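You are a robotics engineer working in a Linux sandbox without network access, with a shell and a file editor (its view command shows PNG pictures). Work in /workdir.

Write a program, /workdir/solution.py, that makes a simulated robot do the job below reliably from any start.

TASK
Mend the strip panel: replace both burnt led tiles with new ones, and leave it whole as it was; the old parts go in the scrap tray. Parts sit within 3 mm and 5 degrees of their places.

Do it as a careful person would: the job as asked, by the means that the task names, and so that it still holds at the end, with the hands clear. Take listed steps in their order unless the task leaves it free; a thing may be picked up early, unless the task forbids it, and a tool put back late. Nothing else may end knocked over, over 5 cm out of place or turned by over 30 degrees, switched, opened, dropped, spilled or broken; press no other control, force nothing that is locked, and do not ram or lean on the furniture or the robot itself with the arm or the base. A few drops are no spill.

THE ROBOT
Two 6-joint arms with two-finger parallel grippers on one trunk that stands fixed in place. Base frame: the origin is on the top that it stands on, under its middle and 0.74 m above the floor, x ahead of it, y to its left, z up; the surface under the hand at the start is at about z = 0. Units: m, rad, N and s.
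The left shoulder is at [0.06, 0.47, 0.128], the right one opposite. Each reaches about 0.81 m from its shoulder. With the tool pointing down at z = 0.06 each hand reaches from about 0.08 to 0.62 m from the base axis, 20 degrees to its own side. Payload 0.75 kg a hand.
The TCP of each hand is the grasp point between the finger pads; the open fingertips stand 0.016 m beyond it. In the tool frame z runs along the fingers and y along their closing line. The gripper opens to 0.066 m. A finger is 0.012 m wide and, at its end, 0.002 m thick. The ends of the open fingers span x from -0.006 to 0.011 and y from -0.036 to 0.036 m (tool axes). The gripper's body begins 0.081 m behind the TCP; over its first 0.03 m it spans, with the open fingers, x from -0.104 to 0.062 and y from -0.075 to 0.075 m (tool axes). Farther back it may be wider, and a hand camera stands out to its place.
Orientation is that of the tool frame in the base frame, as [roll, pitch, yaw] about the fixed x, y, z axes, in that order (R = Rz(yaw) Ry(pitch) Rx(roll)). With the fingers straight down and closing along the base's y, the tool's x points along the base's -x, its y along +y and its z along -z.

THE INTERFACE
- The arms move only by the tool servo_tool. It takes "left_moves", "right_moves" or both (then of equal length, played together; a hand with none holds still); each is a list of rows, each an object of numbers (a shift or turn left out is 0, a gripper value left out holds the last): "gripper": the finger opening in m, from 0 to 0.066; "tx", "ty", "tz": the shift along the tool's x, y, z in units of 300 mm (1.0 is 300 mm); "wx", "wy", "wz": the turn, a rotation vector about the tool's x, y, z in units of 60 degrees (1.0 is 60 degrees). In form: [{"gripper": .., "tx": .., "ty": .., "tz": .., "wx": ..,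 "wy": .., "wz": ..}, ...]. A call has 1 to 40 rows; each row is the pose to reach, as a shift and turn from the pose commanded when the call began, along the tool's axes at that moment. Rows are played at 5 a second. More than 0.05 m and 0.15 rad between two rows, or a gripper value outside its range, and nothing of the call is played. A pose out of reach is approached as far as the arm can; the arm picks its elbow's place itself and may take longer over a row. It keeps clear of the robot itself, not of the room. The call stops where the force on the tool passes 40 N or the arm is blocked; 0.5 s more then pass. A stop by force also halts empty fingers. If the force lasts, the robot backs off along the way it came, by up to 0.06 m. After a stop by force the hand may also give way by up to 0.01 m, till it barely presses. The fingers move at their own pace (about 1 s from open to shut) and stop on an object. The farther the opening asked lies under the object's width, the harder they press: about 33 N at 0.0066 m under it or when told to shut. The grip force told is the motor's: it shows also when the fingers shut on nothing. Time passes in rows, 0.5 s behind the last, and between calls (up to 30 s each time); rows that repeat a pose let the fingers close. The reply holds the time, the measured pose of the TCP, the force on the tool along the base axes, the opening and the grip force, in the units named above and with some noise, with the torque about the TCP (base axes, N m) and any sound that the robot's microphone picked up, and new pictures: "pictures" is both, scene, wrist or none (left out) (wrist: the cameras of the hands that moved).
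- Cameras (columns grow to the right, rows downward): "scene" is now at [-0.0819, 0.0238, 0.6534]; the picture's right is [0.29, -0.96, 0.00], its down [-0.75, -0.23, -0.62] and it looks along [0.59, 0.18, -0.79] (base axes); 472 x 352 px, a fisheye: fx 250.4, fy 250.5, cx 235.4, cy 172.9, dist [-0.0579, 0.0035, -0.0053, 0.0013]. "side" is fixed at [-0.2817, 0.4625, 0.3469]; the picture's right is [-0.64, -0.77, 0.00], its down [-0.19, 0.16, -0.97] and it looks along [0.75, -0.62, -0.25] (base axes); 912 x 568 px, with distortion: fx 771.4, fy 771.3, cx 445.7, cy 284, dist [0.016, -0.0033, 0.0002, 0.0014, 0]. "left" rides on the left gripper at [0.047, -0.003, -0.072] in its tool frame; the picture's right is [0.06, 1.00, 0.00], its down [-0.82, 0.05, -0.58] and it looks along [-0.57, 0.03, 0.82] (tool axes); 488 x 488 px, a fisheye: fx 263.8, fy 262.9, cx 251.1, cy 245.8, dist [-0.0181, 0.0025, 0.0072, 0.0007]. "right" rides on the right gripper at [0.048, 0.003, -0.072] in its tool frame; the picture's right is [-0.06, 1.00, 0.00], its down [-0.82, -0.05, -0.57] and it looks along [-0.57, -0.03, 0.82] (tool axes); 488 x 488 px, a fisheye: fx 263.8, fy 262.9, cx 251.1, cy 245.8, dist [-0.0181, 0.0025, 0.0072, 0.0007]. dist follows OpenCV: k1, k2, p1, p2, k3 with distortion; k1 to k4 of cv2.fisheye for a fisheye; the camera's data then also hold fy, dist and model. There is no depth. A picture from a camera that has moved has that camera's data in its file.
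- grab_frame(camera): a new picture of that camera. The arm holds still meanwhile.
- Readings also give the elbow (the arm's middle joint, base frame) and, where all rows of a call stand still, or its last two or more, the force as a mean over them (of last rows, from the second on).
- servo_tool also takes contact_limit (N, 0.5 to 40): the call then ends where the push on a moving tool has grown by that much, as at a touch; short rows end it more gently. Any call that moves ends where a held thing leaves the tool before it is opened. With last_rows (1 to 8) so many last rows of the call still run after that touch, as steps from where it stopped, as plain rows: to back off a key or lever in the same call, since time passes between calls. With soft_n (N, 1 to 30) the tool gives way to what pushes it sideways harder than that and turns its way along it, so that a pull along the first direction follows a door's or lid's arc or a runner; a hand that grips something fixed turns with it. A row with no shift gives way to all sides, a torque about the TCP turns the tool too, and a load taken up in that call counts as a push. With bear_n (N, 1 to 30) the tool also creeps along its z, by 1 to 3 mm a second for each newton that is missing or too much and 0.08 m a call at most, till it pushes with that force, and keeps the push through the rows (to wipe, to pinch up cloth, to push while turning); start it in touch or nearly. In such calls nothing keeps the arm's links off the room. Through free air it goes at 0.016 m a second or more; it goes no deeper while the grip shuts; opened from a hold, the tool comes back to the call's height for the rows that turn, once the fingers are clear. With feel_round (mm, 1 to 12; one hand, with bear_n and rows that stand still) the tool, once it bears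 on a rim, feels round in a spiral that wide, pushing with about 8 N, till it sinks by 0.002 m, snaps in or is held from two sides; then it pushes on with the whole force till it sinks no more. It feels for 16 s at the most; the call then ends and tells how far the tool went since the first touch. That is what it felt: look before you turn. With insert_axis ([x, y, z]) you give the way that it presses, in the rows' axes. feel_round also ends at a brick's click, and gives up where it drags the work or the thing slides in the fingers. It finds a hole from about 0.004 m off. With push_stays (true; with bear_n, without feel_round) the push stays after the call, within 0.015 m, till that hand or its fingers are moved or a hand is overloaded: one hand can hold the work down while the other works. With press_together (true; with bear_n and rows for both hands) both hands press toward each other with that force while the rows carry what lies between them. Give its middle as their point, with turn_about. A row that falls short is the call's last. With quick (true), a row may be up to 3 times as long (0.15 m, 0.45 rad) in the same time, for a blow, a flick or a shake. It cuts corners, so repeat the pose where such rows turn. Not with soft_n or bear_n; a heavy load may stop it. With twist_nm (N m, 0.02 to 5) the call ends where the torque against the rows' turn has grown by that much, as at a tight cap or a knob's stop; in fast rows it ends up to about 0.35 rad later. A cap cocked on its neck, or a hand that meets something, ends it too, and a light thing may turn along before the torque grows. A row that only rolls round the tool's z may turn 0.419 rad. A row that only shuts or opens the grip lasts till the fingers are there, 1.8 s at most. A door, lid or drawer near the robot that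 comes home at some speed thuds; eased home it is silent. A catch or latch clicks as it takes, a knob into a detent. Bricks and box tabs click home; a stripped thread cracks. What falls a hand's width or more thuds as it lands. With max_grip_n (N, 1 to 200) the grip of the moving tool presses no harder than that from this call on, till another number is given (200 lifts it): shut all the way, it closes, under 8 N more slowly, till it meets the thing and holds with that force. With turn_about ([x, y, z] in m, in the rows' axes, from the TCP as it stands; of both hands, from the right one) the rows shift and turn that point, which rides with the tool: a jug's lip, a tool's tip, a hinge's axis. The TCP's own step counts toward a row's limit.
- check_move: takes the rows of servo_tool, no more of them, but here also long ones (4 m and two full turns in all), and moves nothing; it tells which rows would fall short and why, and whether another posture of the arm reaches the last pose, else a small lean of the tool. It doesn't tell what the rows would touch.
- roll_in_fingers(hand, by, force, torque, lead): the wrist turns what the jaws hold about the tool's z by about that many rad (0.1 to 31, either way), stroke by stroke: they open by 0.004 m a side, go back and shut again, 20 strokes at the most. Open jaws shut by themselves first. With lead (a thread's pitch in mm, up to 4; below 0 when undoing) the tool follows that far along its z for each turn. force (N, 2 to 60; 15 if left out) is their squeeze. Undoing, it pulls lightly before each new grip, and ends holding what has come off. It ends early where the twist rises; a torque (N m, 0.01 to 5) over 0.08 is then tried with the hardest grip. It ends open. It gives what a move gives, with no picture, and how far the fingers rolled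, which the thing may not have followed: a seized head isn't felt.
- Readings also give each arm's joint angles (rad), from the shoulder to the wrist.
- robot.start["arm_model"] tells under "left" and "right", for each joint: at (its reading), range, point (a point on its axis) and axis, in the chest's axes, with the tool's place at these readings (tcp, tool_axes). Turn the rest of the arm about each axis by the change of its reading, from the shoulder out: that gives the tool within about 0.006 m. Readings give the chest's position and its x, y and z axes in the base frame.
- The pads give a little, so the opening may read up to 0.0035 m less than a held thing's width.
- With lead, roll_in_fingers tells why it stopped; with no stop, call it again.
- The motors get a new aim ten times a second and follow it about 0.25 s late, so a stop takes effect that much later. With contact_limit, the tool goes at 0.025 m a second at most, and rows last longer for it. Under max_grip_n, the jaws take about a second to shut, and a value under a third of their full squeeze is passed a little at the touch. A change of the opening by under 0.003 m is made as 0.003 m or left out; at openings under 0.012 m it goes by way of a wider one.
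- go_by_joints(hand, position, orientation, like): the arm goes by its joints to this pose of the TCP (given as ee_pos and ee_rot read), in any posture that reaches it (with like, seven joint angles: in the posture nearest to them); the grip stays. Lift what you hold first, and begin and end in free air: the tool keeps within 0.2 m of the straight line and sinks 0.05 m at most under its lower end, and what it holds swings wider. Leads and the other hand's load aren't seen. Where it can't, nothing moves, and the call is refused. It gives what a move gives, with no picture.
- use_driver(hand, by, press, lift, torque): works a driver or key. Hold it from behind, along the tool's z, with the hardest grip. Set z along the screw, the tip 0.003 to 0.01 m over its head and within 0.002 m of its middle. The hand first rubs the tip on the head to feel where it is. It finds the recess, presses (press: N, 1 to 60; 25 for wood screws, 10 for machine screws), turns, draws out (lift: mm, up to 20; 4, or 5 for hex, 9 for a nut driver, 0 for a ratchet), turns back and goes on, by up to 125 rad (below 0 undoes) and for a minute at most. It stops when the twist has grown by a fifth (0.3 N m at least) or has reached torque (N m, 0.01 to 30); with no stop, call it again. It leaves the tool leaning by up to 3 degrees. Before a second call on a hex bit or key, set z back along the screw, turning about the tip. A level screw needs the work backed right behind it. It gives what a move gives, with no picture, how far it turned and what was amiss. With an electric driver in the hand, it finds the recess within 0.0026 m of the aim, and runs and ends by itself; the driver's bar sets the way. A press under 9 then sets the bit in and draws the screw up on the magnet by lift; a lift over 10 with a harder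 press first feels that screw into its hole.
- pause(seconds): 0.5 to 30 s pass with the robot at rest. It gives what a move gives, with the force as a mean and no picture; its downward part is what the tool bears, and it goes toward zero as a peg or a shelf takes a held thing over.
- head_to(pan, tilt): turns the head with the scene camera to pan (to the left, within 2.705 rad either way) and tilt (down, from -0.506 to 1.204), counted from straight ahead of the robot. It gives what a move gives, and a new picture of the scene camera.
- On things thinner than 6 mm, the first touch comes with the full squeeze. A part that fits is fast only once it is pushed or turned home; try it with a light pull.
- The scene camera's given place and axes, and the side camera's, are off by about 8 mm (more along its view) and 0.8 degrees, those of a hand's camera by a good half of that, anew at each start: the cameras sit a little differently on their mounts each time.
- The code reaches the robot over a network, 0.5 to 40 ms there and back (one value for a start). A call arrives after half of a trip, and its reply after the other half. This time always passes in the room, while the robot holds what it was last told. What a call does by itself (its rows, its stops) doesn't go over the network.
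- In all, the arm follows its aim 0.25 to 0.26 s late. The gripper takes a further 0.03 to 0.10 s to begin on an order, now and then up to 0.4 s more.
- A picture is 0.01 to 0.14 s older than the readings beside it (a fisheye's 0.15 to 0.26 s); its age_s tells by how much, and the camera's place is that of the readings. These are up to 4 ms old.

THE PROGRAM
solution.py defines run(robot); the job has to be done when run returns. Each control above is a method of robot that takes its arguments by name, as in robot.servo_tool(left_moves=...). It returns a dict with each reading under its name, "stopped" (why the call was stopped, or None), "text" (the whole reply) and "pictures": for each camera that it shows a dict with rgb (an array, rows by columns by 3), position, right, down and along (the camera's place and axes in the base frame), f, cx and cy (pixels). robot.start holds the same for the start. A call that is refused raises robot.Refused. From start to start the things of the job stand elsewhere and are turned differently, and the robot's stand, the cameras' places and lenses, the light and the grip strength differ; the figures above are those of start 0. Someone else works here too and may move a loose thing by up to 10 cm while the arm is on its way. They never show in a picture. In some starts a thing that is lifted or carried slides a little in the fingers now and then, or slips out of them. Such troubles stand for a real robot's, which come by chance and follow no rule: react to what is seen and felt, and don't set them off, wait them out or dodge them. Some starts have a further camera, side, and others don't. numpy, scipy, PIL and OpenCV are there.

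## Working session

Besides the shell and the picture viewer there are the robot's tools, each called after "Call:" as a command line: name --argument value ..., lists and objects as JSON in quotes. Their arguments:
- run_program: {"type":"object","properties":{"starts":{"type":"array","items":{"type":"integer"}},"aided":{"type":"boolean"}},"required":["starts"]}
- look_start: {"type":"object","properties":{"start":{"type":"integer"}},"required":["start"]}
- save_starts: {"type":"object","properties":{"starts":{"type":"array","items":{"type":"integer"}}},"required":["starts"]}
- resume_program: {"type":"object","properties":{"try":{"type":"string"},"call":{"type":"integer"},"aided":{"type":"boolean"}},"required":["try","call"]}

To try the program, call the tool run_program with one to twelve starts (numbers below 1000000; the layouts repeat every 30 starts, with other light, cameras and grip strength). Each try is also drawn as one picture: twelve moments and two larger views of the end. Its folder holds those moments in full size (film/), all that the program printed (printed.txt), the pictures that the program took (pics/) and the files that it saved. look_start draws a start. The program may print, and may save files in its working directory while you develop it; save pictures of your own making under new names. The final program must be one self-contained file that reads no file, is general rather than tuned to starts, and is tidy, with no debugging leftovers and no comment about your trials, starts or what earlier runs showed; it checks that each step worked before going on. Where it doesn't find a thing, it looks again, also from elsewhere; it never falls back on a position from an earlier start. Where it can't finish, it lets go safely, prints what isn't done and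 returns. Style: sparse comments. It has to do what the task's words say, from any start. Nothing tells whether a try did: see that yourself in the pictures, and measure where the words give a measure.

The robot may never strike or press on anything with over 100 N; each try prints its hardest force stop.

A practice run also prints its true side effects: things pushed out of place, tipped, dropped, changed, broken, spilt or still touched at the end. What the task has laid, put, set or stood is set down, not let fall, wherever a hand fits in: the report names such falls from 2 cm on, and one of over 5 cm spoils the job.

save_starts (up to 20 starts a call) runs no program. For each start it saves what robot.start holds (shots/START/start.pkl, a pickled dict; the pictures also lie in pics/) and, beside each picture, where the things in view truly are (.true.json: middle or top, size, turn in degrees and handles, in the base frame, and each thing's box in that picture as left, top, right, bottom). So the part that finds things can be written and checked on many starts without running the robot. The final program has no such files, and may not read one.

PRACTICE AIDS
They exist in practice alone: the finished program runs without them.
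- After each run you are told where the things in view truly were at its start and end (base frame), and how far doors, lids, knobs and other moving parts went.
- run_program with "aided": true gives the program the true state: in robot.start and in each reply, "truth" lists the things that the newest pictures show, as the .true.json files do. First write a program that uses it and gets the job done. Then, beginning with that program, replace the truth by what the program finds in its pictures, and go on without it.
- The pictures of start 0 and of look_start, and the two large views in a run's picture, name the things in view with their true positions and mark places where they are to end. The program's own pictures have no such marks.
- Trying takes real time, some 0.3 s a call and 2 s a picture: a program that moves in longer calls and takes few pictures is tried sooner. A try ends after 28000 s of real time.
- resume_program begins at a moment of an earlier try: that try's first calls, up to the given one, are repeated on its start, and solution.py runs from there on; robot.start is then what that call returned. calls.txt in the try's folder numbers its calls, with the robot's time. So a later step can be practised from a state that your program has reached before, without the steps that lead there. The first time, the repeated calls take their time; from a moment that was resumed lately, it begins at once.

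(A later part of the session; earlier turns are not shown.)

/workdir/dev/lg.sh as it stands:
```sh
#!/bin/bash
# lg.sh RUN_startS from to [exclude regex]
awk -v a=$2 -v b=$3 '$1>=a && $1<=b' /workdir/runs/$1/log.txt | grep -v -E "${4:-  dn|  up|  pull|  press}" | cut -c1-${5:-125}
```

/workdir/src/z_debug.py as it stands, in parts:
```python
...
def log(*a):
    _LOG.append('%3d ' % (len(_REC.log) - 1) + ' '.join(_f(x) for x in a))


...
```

```bash
cd /workdir; grep -n -E "STEP|SETBACK|ENTRY|>>|wiggle|TAMP" runs/026_start698745/log.txt | cut -d: -f2- | cut -c1-120; n=$(grep -m1 "stopped in row 1" runs/026_start698745/log.txt | awk '{print $1}'); dev/lg.sh 026_start698745 $((n-12)) $((n+12)) "plan" | cut -c1-110
```

```text
 20 STEP take off mask 1
 39    >> heard: pop
 62 STEP scrap tile 1
 80    >> heard: pop
108 STEP fit a new tile 1
188 ENTRY True [0.1 -0.2 1.4|1.2 -0.3 0.0] [1.0 0.5 1.8]
192    >> heard: snap
195 STEP put back mask 1
235   wiggle -0.307 [1.1 0.9 9.8]
236    >> heard: snap
236   wiggle -1.513 [0.7 -0.8 6.0]
236 ENTRY False [1.0 -0.2 1.3|1.2 0.3 -0.1] [0.7 -0.8 6.0]
244    >> stopped in row 1 (right hand): the force on the tool passed its limit at 42 N (the readings are from after the
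254    >> heard: pop
285 ENTRY False [0.7 0.3 2.7|0.5 0.7 -0.3] [1.7 2.5 10.3]
286    >> heard: snap / stopped in row 2 (right hand): the force on the tool passed its limit at 43 N (the readings are 
294 STEP take off mask 2
313    >> heard: pop
341 STEP scrap tile 5
361    >> heard: pop
394 STEP fit a new tile 5
430   wiggle -2.877 [-0.1 -0.2 5.3]
432   wiggle -1.517 [-1.2 -0.4 0.5]
437 ENTRY True [-0.2 -0.7 1.3|0.5 -0.4 0.2] [-0.8 0.3 6.8]
441    >> heard: snap
447 STEP put back mask 2
484 ENTRY False [0.5 0.1 1.4|0.0 0.6 0.0] [1.2 -0.2 2.5]
489    >> heard: snap
232   dn [0.9 0.1 3.0|0.7 0.1 -0.2] [-0.3 -0.2 4.1]
233   dn [0.8 0.0 2.9|0.7 0.2 -0.2] [-0.4 -1.9 6.4]
234   dn [0.9 0.1 2.8|0.7 0.2 -0.2] [-0.8 -1.3 8.0]
234   touch [0.9 0.1 2.8|0.7 0.2 -0.2] [-0.8 -1.3 8.0]
235   wiggle -0.307 [1.1 0.9 9.8]
236    >> heard: snap
236   wiggle -1.513 [0.7 -0.8 6.0]
236   dn [1.0 0.5 1.3|1.2 0.3 -0.1] [0.7 -0.8 6.0]
236   dn [1.0 -0.2 1.3|1.2 0.3 -0.1] [0.7 -0.8 6.0]
236 ENTRY False [1.0 -0.2 1.3|1.2 0.3 -0.1] [0.7 -0.8 6.0]
237   press 6 1.324 [0.8 -0.9 12.1]
238   press 10 1.236 [0.5 0.6 16.3]
239   press 14 1.234 [1.4 2.4 22.5]
240   press 18 1.134 [2.4 2.6 24.6]
241   press 22 1.131 [2.6 4.2 29.8]
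242   press 26 1.131 [3.6 4.3 31.6]
243   press 30 1.031 [4.7 4.1 38.4]
244    >> stopped in row 1 (right hand): the force on the tool passed its limit at 42 N (the readings are from
244   press 34 1.322 [-1.5 -2.1 -2.1]
245   up [1.0 0.6 1.2|1.3 0.3 -0.1] [3.4 3.3 9.0]
246   up [1.0 0.6 1.2|1.3 0.3 -0.1] [4.0 4.3 4.3]
247   up [1.0 0.6 1.3|1.3 0.3 -0.1] [3.0 2.9 -1.3]
248   up [1.0 0.6 1.3|1.4 0.4 -0.0] [3.5 4.8 -4.5]
249   up [1.0 0.6 1.3|1.4 0.4 -0.0] [5.1 4.7 -8.1]
250   up [0.9 0.6 1.3|1.4 0.4 -0.0] [6.1 7.9 -11.3]
251   up [0.9 0.6 1.3|1.4 0.4 -0.0] [10.5 14.1 -7.9]
252   up [0.9 0.7 1.4|1.4 0.4 -0.0] [11.2 15.2 -15.1]
253   up [0.9 0.6 1.4|1.5 0.5 -0.0] [11.1 15.9 -12.3]
254    >> heard: pop
254   up [0.4 -0.3 9.1|2.0 0.5 -0.1] [8.5 9.6 -5.6]
255   up [0.4 -0.5 12.1|2.4 0.7 -0.1] [8.7 9.0 -7.3]
256   up [-3.8 -1.5 20.3|2.7 1.0 -0.1] [2.9 5.0 -0.3]
```

```bash
cd /workdir; dev/lg.sh 026_start411093 425 457 "plan" | cut -c1-110; dev/lg.sh 026_start1115 348 372 "plan" | cut -c1-110;  dev/lg.sh 026_start1115 442 466 "plan" | cut -c1-110
```

```text
425   dn [-0.0 0.0 3.4|-0.1 0.1 0.3] [-0.6 -0.7 1.8]
426   dn [-0.1 0.1 1.0|0.0 0.2 0.4] [0.2 -0.5 1.8]
428 seize 0.036
433 gauge 56 [-0.2 -4.5 -0.2|-0.3 0.2 0.1] 57787886
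433 sight left [-0.3 0.5 0.1|-0.0 0.1 0.0] [0 0 0 48 0 0]
437 sight left [-0.0 -0.2 -0.1|-0.1 -0.1 0.0] [0 0 43 56 0 29]
437   dn [2.9 -4.1 30.2|-0.5 -0.3 0.2] [0.78 -0.63 1.31]
438   dn [0.9 -1.5 23.0|-0.1 0.0 0.2] [0.5 -2.8 1.4]
439   dn [0.0 -0.5 20.2|-0.0 -0.1 0.1] [0.9 -1.4 1.4]
440   dn [0.0 -0.6 18.5|-0.0 -0.1 0.0] [0.9 -0.7 1.1]
441   dn [-0.2 -0.6 17.3|-0.0 -0.1 0.0] [0.3 -0.4 1.8]
442   dn [-0.5 -0.2 15.8|-0.0 -0.1 0.0] [0.8 -0.8 1.5]
443   dn [-0.4 -0.4 13.9|-0.0 -0.1 0.0] [1.1 -0.4 2.1]
443   dn [-0.4 -0.4 13.9|-0.0 -0.1 0.0] [1.1 -0.4 2.1]
444   dn [-0.3 -0.3 12.1|-0.1 -0.1 0.1] [-0.5 -0.9 1.2]
445   dn [-0.3 -0.6 11.3|-0.1 -0.2 0.1] [0.0 -0.7 1.5]
446   dn [-0.2 -0.3 9.9|0.1 -0.3 0.0] [-0.8 1.8 3.9]
447   dn [-0.2 -0.3 9.8|0.2 -0.2 0.0] [-0.7 0.7 6.1]
448   dn [-0.2 -0.4 9.8|0.2 -0.2 0.0] [-0.5 0.9 7.8]
448   touch [-0.2 -0.4 9.8|0.2 -0.2 0.0] [-0.5 0.9 7.8]
449   wiggle -0.474 [0.2 -0.3 4.3]
450   wiggle -4.585 [0.1 -2.0 -0.2]
450   dn [-1.1 -4.2 5.3|-0.1 -0.5 -0.0] [0.1 -2.0 -0.2]
450   dn [-1.1 -4.2 5.3|-0.1 -0.5 -0.0] [0.1 -2.0 -0.2]
451   dn [-1.2 -4.2 5.3|-0.1 -0.5 -0.1] [3.1 -8.0 1.2]
452   dn [-1.5 -4.3 5.1|0.1 -1.0 -0.2] [2.9 -9.2 1.0]
453   dn [-1.5 -4.2 5.3|0.2 -1.0 -0.3] [3.3 -9.4 2.5]
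454   dn [-1.5 -4.2 5.4|0.3 -1.3 -0.3] [1.7 -8.8 2.5]
455   dn [-1.7 -4.3 5.4|0.6 -1.7 -0.3] [3.6 -13.7 7.1]
455   touch [-1.7 -4.3 5.4|0.6 -1.7 -0.3] [3.6 -13.7 7.1]
456    >> heard: pop
456   wiggle 0.423 [4.3 -14.4 6.0]
457   wiggle 0.194 [4.7 -14.5 5.9]
457 ENTRY True [-2.0 -3.5 5.6|1.2 -2.4 -0.5] [4.7 -14.5 5.9]
457   up [-2.0 -3.5 5.6|1.2 -2.4 -0.5] [4.7 -14.5 5.9]
348 gauge 64 [-0.2 0.6 -0.2|0.1 0.0 0.1] 88888888
348 sight right [0.1 0.0 -0.0|-0.0 -0.1 -0.0] [0 0 0 16 0 40]
352 sight right [-0.3 -0.3 0.2|-0.0 0.0 -0.0] [0 0 17 64 0 0]
352   dn [0.2 1.8 29.1|-0.0 -0.2 0.1] [2.83 6.15 0.35]
353   dn [-0.0 2.0 25.6|0.1 -0.3 0.1] [3.1 5.5 0.6]
354   dn [0.2 0.4 22.6|-0.0 -0.3 0.1] [2.0 5.3 0.6]
355   dn [0.1 0.5 20.4|0.1 -0.4 0.1] [0.4 4.3 0.5]
356   dn [-0.2 0.1 17.9|0.1 -0.4 0.1] [3.0 4.8 0.0]
357   dn [0.0 0.3 17.8|0.0 -0.5 0.1] [0.2 1.3 -0.5]
358   dn [-0.1 -0.1 17.5|-0.1 -0.4 0.1] [0.1 1.8 0.4]
359   dn [0.3 0.4 17.5|0.1 -0.5 0.1] [-0.5 1.2 1.7]
360   dn [0.5 0.3 17.2|0.2 -0.6 0.1] [-0.7 1.7 1.6]
361   dn [0.4 0.1 16.2|0.2 -0.6 0.0] [0.4 0.9 2.1]
362   dn [0.3 -0.4 13.8|0.2 -0.6 0.0] [0.6 1.5 1.4]
362   dn [0.3 -0.4 13.8|0.2 -0.6 0.0] [0.6 1.5 1.4]
363   dn [0.2 -0.7 11.9|0.2 -0.6 0.0] [0.7 2.5 1.1]
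364   dn [0.3 -0.6 11.7|0.2 -0.6 0.0] [1.7 1.0 1.1]
365   dn [0.2 -0.3 8.8|0.4 -0.7 -0.0] [1.0 2.2 1.6]
366   dn [0.6 0.2 8.7|0.7 -0.8 -0.1] [0.6 1.5 1.1]
367   dn [0.6 0.4 8.7|0.7 -0.8 -0.1] [-0.1 -1.6 4.2]
368   dn [0.4 -0.4 6.0|0.5 -0.5 -0.0] [-2.8 -3.2 2.5]
368   dn [0.4 -0.4 6.0|0.5 -0.5 -0.0] [-2.8 -3.2 2.5]
369   dn [0.5 -0.2 6.0|0.5 -0.5 -0.0] [-0.5 -1.0 5.0]
370   dn [0.6 0.2 6.0|0.7 -0.5 -0.0] [-0.6 -2.1 7.4]
370   touch [0.6 0.2 6.0|0.7 -0.5 -0.0] [-0.6 -2.1 7.4]
371   wiggle -0.197 [0.7 -2.3 6.1]
372   wiggle -0.094 [1.3 -0.2 8.0]
372 ENTRY True [3.1 0.3 5.9|0.9 -0.9 -0.0] [1.3 -0.2 8.0]
372   up [3.1 0.3 5.9|0.9 -0.9 -0.0] [1.3 -0.2 8.0]
445 gauge 63 [-0.3 0.1 -0.4|0.0 -0.2 -0.1] 78888888
445 sight left [0.4 -0.2 0.0|-0.0 -0.1 0.0] [59 48 0 24 0 46]
449 sight left [-0.4 0.1 0.1|0.0 -0.1 -0.1] [20 64 64 24 0 64]
449   dn [-2.0 -0.1 25.8|-0.3 0.1 -0.0] [2.99 -5.71 -0.47]
450   dn [-1.2 0.6 21.7|-0.5 -0.2 -0.0] [2.7 -5.1 0.0]
451   dn [-1.0 0.6 21.7|-0.5 -0.3 -0.0] [1.1 -0.8 -0.3]
452   dn [-0.9 1.8 22.1|-0.1 -0.4 -0.1] [-2.6 2.8 -0.8]
453   dn [0.5 0.2 20.7|0.1 -0.2 -0.1] [-3.0 4.8 -0.1]
454   dn [1.3 -1.3 20.5|-0.2 -0.4 -0.1] [-0.7 0.9 1.0]
455   dn [1.8 -0.8 17.7|-0.4 -0.1 0.3] [0.1 0.4 1.4]
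456   dn [0.8 0.1 15.2|-0.0 0.3 0.2] [-1.4 0.7 0.3]
457   dn [0.8 -0.1 13.3|0.1 0.3 0.2] [-0.7 0.7 1.3]
458   dn [-0.1 -0.3 13.5|-0.0 0.7 0.1] [-0.7 1.7 0.5]
458   dn [-0.1 -0.3 13.5|-0.0 0.7 0.1] [-0.7 1.7 0.5]
459   dn [-0.1 -0.3 11.5|0.2 0.8 0.1] [-2.1 2.3 0.4]
460   dn [0.2 -0.8 11.3|-0.0 0.7 0.1] [-0.7 1.5 1.5]
461   dn [0.1 -0.6 9.2|-0.1 0.7 0.1] [0.3 -1.6 1.8]
462   dn [0.3 -0.0 8.2|-0.0 0.6 0.0] [0.3 0.0 -0.1]
462   dn [0.3 -0.0 8.2|-0.0 0.6 0.0] [0.3 0.0 -0.1]
463   dn [0.8 -0.4 6.3|0.1 0.6 0.0] [0.1 0.3 1.7]
464   dn [0.8 -0.4 6.0|0.1 0.6 0.0] [0.3 -3.5 9.4]
464   touch [0.8 -0.4 6.0|0.1 0.6 0.0] [0.3 -3.5 9.4]
465   wiggle 0.103 [0.7 0.5 3.8]
466   wiggle 0.097 [2.6 -2.5 6.1]
466 ENTRY True [3.8 -0.3 6.1|-0.3 -0.0 -0.2] [2.6 -2.5 6.1]
466   up [3.8 -0.3 6.1|-0.3 -0.0 -0.2] [2.6 -2.5 6.1]
```

```bash
cd /workdir; python3 - <<'E'
import glob,re
for f in sorted(glob.glob('runs/0[12][0-9]_start*/log.txt')):
    r=f.split('/')[1]
    if r[:3] not in ('018','019','021','022','023','024','025','026'): continue
    L=open(f).read().split('\n')
    for i,l in enumerate(L):
        m=re.match(r'\s*(\d+)\s+wiggle (\S+)',l)
        if m and float(m.group(2))<-1.3:
            nxt=next(x for x in L[i:] if ' dn ' in x or 'ENTRY' in x); prev=next(x for x in L[i::-1] if 'touch' in x); e=next(x for x in L[i:] if 'ENTRY' in x)
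            g=lambda x: x[x.index('[')+1:x.index('|')]
            print(r[:3],r[9:],m.group(1),'T' if 'True' in e else 'M',g(prev),'->',g(nxt),'=>',g(e))
E
```

```text
018 63 355 T -0.3 -0.4 4.4 -> -0.1 -0.1 1.3 => -0.1 -0.1 1.3
018 65 139 T 0.8 0.4 4.2 -> 0.1 0.8 2.5 => 0.1 0.2 1.0
018 65 435 T 0.5 -0.0 4.2 -> 0.3 -0.2 1.0 => 0.3 -0.2 1.0
018 68 133 T 0.3 -0.3 4.1 -> -0.1 0.9 1.1 => -0.1 0.2 1.1
018 68 307 T 0.3 -0.8 8.9 -> -3.6 -0.6 5.9 => -1.9 -0.8 5.9
018 68 410 T 0.3 -0.5 8.5 -> 3.4 0.2 6.2 => 0.3 0.5 1.5
018 68 413 T 0.4 -0.2 4.4 -> 0.3 0.5 1.5 => 0.3 0.5 1.5
018 72 421 T -0.0 -0.5 4.2 -> -0.6 -0.4 1.0 => -0.6 -0.4 1.0
018 77 288 T 0.1 0.1 7.4 -> 0.4 1.3 4.5 => 0.3 0.4 4.4
018 77 678 T -0.1 -0.2 8.3 -> -0.3 0.4 3.3 => 0.1 0.6 1.2
019 100 419 T 0.3 -0.2 4.3 -> -0.3 -0.1 1.1 => -0.3 -0.1 1.1
019 100 543 M -0.0 -0.6 14.5 -> -0.2 -0.9 9.7 => -0.2 -0.4 1.6
019 107 366 T 0.4 0.0 10.0 -> 2.9 -3.4 6.6 => 0.8 -4.6 1.4
019 107 369 T 2.9 -4.0 5.9 -> 0.6 -3.8 2.9 => 0.8 -4.6 1.4
019 107 701 M 0.6 -1.2 20.4 -> -0.1 -0.9 17.7 => 0.5 -0.4 2.5
019 109 157 T 0.2 -0.0 4.0 -> 0.7 1.3 1.9 => 0.5 0.3 1.0
019 109 423 T 0.5 -0.8 8.5 -> -0.1 0.1 4.7 => 0.3 -0.1 1.0
019 109 427 T 0.3 -0.5 4.2 -> 0.3 -0.1 1.0 => 0.3 -0.1 1.0
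019 111 155 T 0.3 0.8 4.1 -> 0.3 1.3 0.8 => 0.3 0.6 0.8
019 115 212 T 0.6 1.0 3.8 -> -0.4 1.3 1.9 => -0.1 0.4 0.9
019 116 151 T 0.5 0.6 4.8 -> 0.1 1.0 1.3 => 0.1 0.3 1.3
019 116 430 T 0.0 -0.9 8.9 -> 0.9 0.5 6.0 => -0.6 -0.5 5.8
019 116 537 T 0.4 -0.2 4.4 -> 0.7 -0.0 1.1 => 0.7 -0.0 1.1
019 119 147 T 0.2 -0.1 4.3 -> -0.3 0.6 1.4 => -0.3 -0.1 1.4
019 119 435 T 0.0 -0.7 4.6 -> -0.1 -0.3 1.1 => -0.1 -0.3 1.1
019 91 308 T 0.6 -0.6 3.9 -> -0.2 1.2 0.4 => -0.2 0.5 0.4
019 98 436 T 0.5 -0.7 8.6 -> -0.6 0.6 4.0 => 0.4 -0.0 1.0
019 99 438 T 0.5 -0.7 8.6 -> 1.2 0.7 6.4 => 1.7 -0.6 6.0
019 99 506 T 0.4 -0.9 8.5 -> 1.1 -0.4 5.0 => -0.0 0.2 1.2
019 99 510 T -0.0 0.1 4.2 -> -0.0 0.2 1.2 => -0.0 0.2 1.2
021 125 257 T 0.5 0.0 4.2 -> 0.1 1.0 1.0 => 0.1 0.3 1.0
021 127 257 T 0.2 -0.2 4.0 -> -0.2 0.5 1.1 => -0.2 -0.2 1.1
021 129 208 T 0.4 0.2 3.9 -> -0.3 0.9 1.0 => -0.3 0.2 1.0
021 131 147 T 0.3 0.1 3.4 -> -0.7 1.1 1.3 => -0.7 0.4 1.3
022 123 205 T -0.0 0.6 3.7 -> -0.6 0.9 1.5 => -0.6 0.2 1.5
022 123 927 M -0.1 -0.2 6.8 -> -0.0 -0.0 4.0 => -0.1 0.4 3.8
022 123 1447 M 1.1 0.1 4.9 -> -0.1 0.6 3.1 => 0.1 2.0 3.1
022 125 266 T 0.6 -0.1 3.6 -> 0.1 0.9 0.4 => 0.1 0.2 0.4
022 126 178 T 0.2 0.0 3.8 -> -0.5 0.3 1.4 => -0.5 -0.4 1.4
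023 134 155 T 0.5 0.0 4.5 -> -0.7 0.7 1.7 => -0.7 0.0 1.4
023 134 351 T 0.3 -0.1 4.6 -> 0.4 0.4 1.3 => 0.4 0.4 1.3
023 136 207 T 0.2 0.1 3.9 -> -0.0 0.9 1.4 => -0.0 0.2 1.4
023 138 360 T 0.6 -0.7 8.5 -> 0.4 -0.5 6.1 => -0.7 -0.8 5.9
023 138 433 T 0.1 -0.2 4.2 -> 0.0 0.0 1.4 => 0.0 0.0 1.4
023 140 484 T 0.9 -0.0 8.2 -> 0.1 0.8 4.5 => 0.3 0.1 1.3
023 142 262 T 0.6 0.8 4.4 -> 0.1 1.2 0.9 => 0.1 0.5 0.9
023 3143 144 T 0.6 -0.0 4.0 -> -0.3 1.0 2.3 => -0.4 0.2 1.4
023 41244 153 T 0.4 -0.3 4.2 -> -0.3 0.3 1.2 => -0.2 -0.4 1.2
023 501147 159 T 0.6 0.0 3.7 -> -0.3 0.9 1.5 => -0.0 0.1 1.0
023 501147 434 T 0.5 -0.7 4.3 -> 0.1 -0.2 1.4 => 0.1 -0.2 1.4
023 65537 448 T 0.3 0.1 4.0 -> 0.3 0.2 1.5 => 0.3 0.2 1.5
023 771232 256 T 0.4 -0.1 3.9 -> -0.2 0.9 1.2 => -0.2 0.2 1.2
023 771232 524 T 0.3 -0.4 8.5 -> -0.4 0.6 5.8 => 0.6 0.1 0.9
023 771232 529 T 0.1 -0.2 4.2 -> 0.6 0.1 0.9 => 0.6 0.1 0.9
023 900148 524 T 0.6 0.2 4.5 -> 0.2 0.2 1.6 => 0.3 0.1 1.5
024 120 413 T 0.6 0.4 4.3 -> -0.1 0.4 1.6 => -0.1 0.6 1.4
024 121 224 T 0.6 0.0 3.9 -> -0.2 0.9 1.3 => -0.2 0.2 1.3
024 121 551 T 0.2 -0.3 3.6 -> 0.2 0.0 1.0 => 0.2 0.0 1.0
024 122 283 T 0.5 0.3 3.8 -> 0.4 0.9 0.9 => 0.4 0.2 0.9
024 124 361 T 0.4 -0.3 3.9 -> -0.1 0.8 1.3 => -0.1 0.1 1.3
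024 125 233 T 0.4 0.2 4.1 -> 0.2 0.9 1.4 => 0.2 0.2 1.4
024 125 273 M -0.2 -1.3 16.7 -> 0.8 -2.3 14.5 => -0.3 2.8 8.7
024 125 275 M 0.8 -3.0 14.5 -> 0.1 -1.1 13.1 => -0.3 2.8 8.7
024 125 277 M 0.4 -0.8 12.1 -> 0.7 -1.3 10.3 => -0.3 2.8 8.7
024 125 280 M 0.7 -2.0 10.3 -> -0.3 2.8 8.7 => -0.3 2.8 8.7
024 125 304 M 0.0 -0.7 17.4 -> 0.5 -1.2 15.7 => -0.2 3.2 9.0
024 125 306 M 0.5 -1.6 15.6 -> 0.3 0.3 12.6 => -0.2 3.2 9.0
024 125 308 M 0.3 -0.4 12.6 -> 0.5 -0.6 10.6 => -0.2 3.2 9.0
024 127 491 T 0.7 -0.2 4.3 -> 0.2 0.2 1.0 => 0.2 0.2 1.0
024 131 524 T 0.7 -0.1 4.4 -> 0.7 0.7 1.2 => 0.7 0.7 1.2
025 113279 421 T -0.1 -0.2 4.3 -> -0.4 0.4 1.3 => -0.4 0.4 1.3
025 129266 452 T -0.2 -0.1 4.0 -> 0.2 0.1 1.0 => 0.2 0.1 1.0
025 19037 183 T 0.5 -0.3 3.3 -> 0.2 0.6 1.6 => 0.2 -0.2 1.1
025 19037 457 T 0.1 0.1 4.0 -> -0.2 0.1 0.9 => -0.2 0.1 0.9
025 238 532 T 0.6 -0.4 4.4 -> 0.4 -0.0 1.1 => 0.4 -0.0 1.1
025 610592 154 T 0.2 0.5 3.4 -> -0.2 1.3 0.7 => -0.2 0.6 0.7
025 610592 373 T 0.4 -0.9 8.7 -> -0.7 0.2 6.0 => 4.2 -0.7 6.0
025 610592 448 T 0.4 -0.5 8.5 -> 1.0 0.0 5.2 => 0.3 -0.2 1.0
025 610592 452 T 0.4 0.0 4.0 -> 0.3 -0.2 1.0 => 0.3 -0.2 1.0
025 704364 425 T 0.2 -0.3 4.4 -> -0.3 0.1 1.5 => -0.2 -0.2 1.6
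025 7843 345 T 0.3 -0.5 8.8 -> 2.7 -0.3 5.9 => -1.5 -0.4 5.9
025 7843 412 T 0.5 -0.7 8.6 -> 0.9 0.2 4.4 => -0.1 -0.1 1.3
025 824652 464 M 0.6 0.3 16.2 -> 0.1 1.6 8.9 => 0.3 1.0 3.3
025 946390 211 T 0.5 0.2 3.5 -> 0.1 1.2 1.4 => 0.1 0.5 1.4
025 947319 550 T 0.5 -0.5 4.2 -> 0.1 -0.1 1.1 => 0.1 -0.1 1.1
026 160366 214 T 0.8 -0.4 3.9 -> -0.1 0.6 2.3 => -0.1 -0.1 1.0
026 160366 415 T 0.1 -0.5 4.3 -> -0.1 -0.8 1.0 => -0.1 -0.8 1.0
026 213648 345 T 1.0 -1.3 12.2 -> 1.6 -0.3 8.0 => 0.3 -0.2 4.0
026 213648 348 T 1.6 -0.3 7.9 -> 0.1 0.2 5.9 => 0.3 -0.2 4.0
026 262241 423 T -0.1 1.5 9.3 -> -0.7 0.3 6.1 => 4.5 0.5 6.0
026 411093 249 T 0.8 -0.2 4.3 -> -0.4 1.0 1.8 => -0.4 0.3 1.5
026 411093 450 T -0.2 -0.4 9.8 -> -1.1 -4.2 5.3 => -2.0 -3.5 5.6
026 494 156 T 0.4 0.4 4.3 -> -0.2 0.8 2.4 => -0.5 0.0 1.3
026 624037 178 T 0.6 0.2 4.7 -> -0.0 0.3 1.1 => -0.0 -0.4 1.1
026 624037 378 T 0.1 -0.6 8.3 -> -1.5 -0.3 5.9 => 1.1 -0.5 6.0
026 624037 447 T 0.4 -0.4 4.2 -> 0.7 0.2 1.1 => 0.7 0.2 1.1
026 698745 236 M 0.9 0.1 2.8 -> 1.0 0.5 1.3 => 1.0 -0.2 1.3
026 698745 430 T 0.6 -1.1 9.0 -> -4.2 -1.1 6.1 => -0.2 -0.7 1.3
026 698745 432 T -4.1 -1.1 6.1 -> -0.2 0.0 4.6 => -0.2 -0.7 1.3
026 720 153 T 1.0 0.2 4.3 -> 0.3 0.7 2.4 => 0.3 0.3 1.2
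026 720 361 T 0.2 0.4 10.2 -> -0.4 0.1 8.4 => 2.6 0.2 7.8
026 73221 368 T 0.6 -0.3 4.2 -> 0.3 -0.2 1.2 => 0.3 -0.2 1.2
026 781 252 T -0.2 0.2 4.0 -> 0.1 1.0 1.1 => 0.1 0.3 1.1
```

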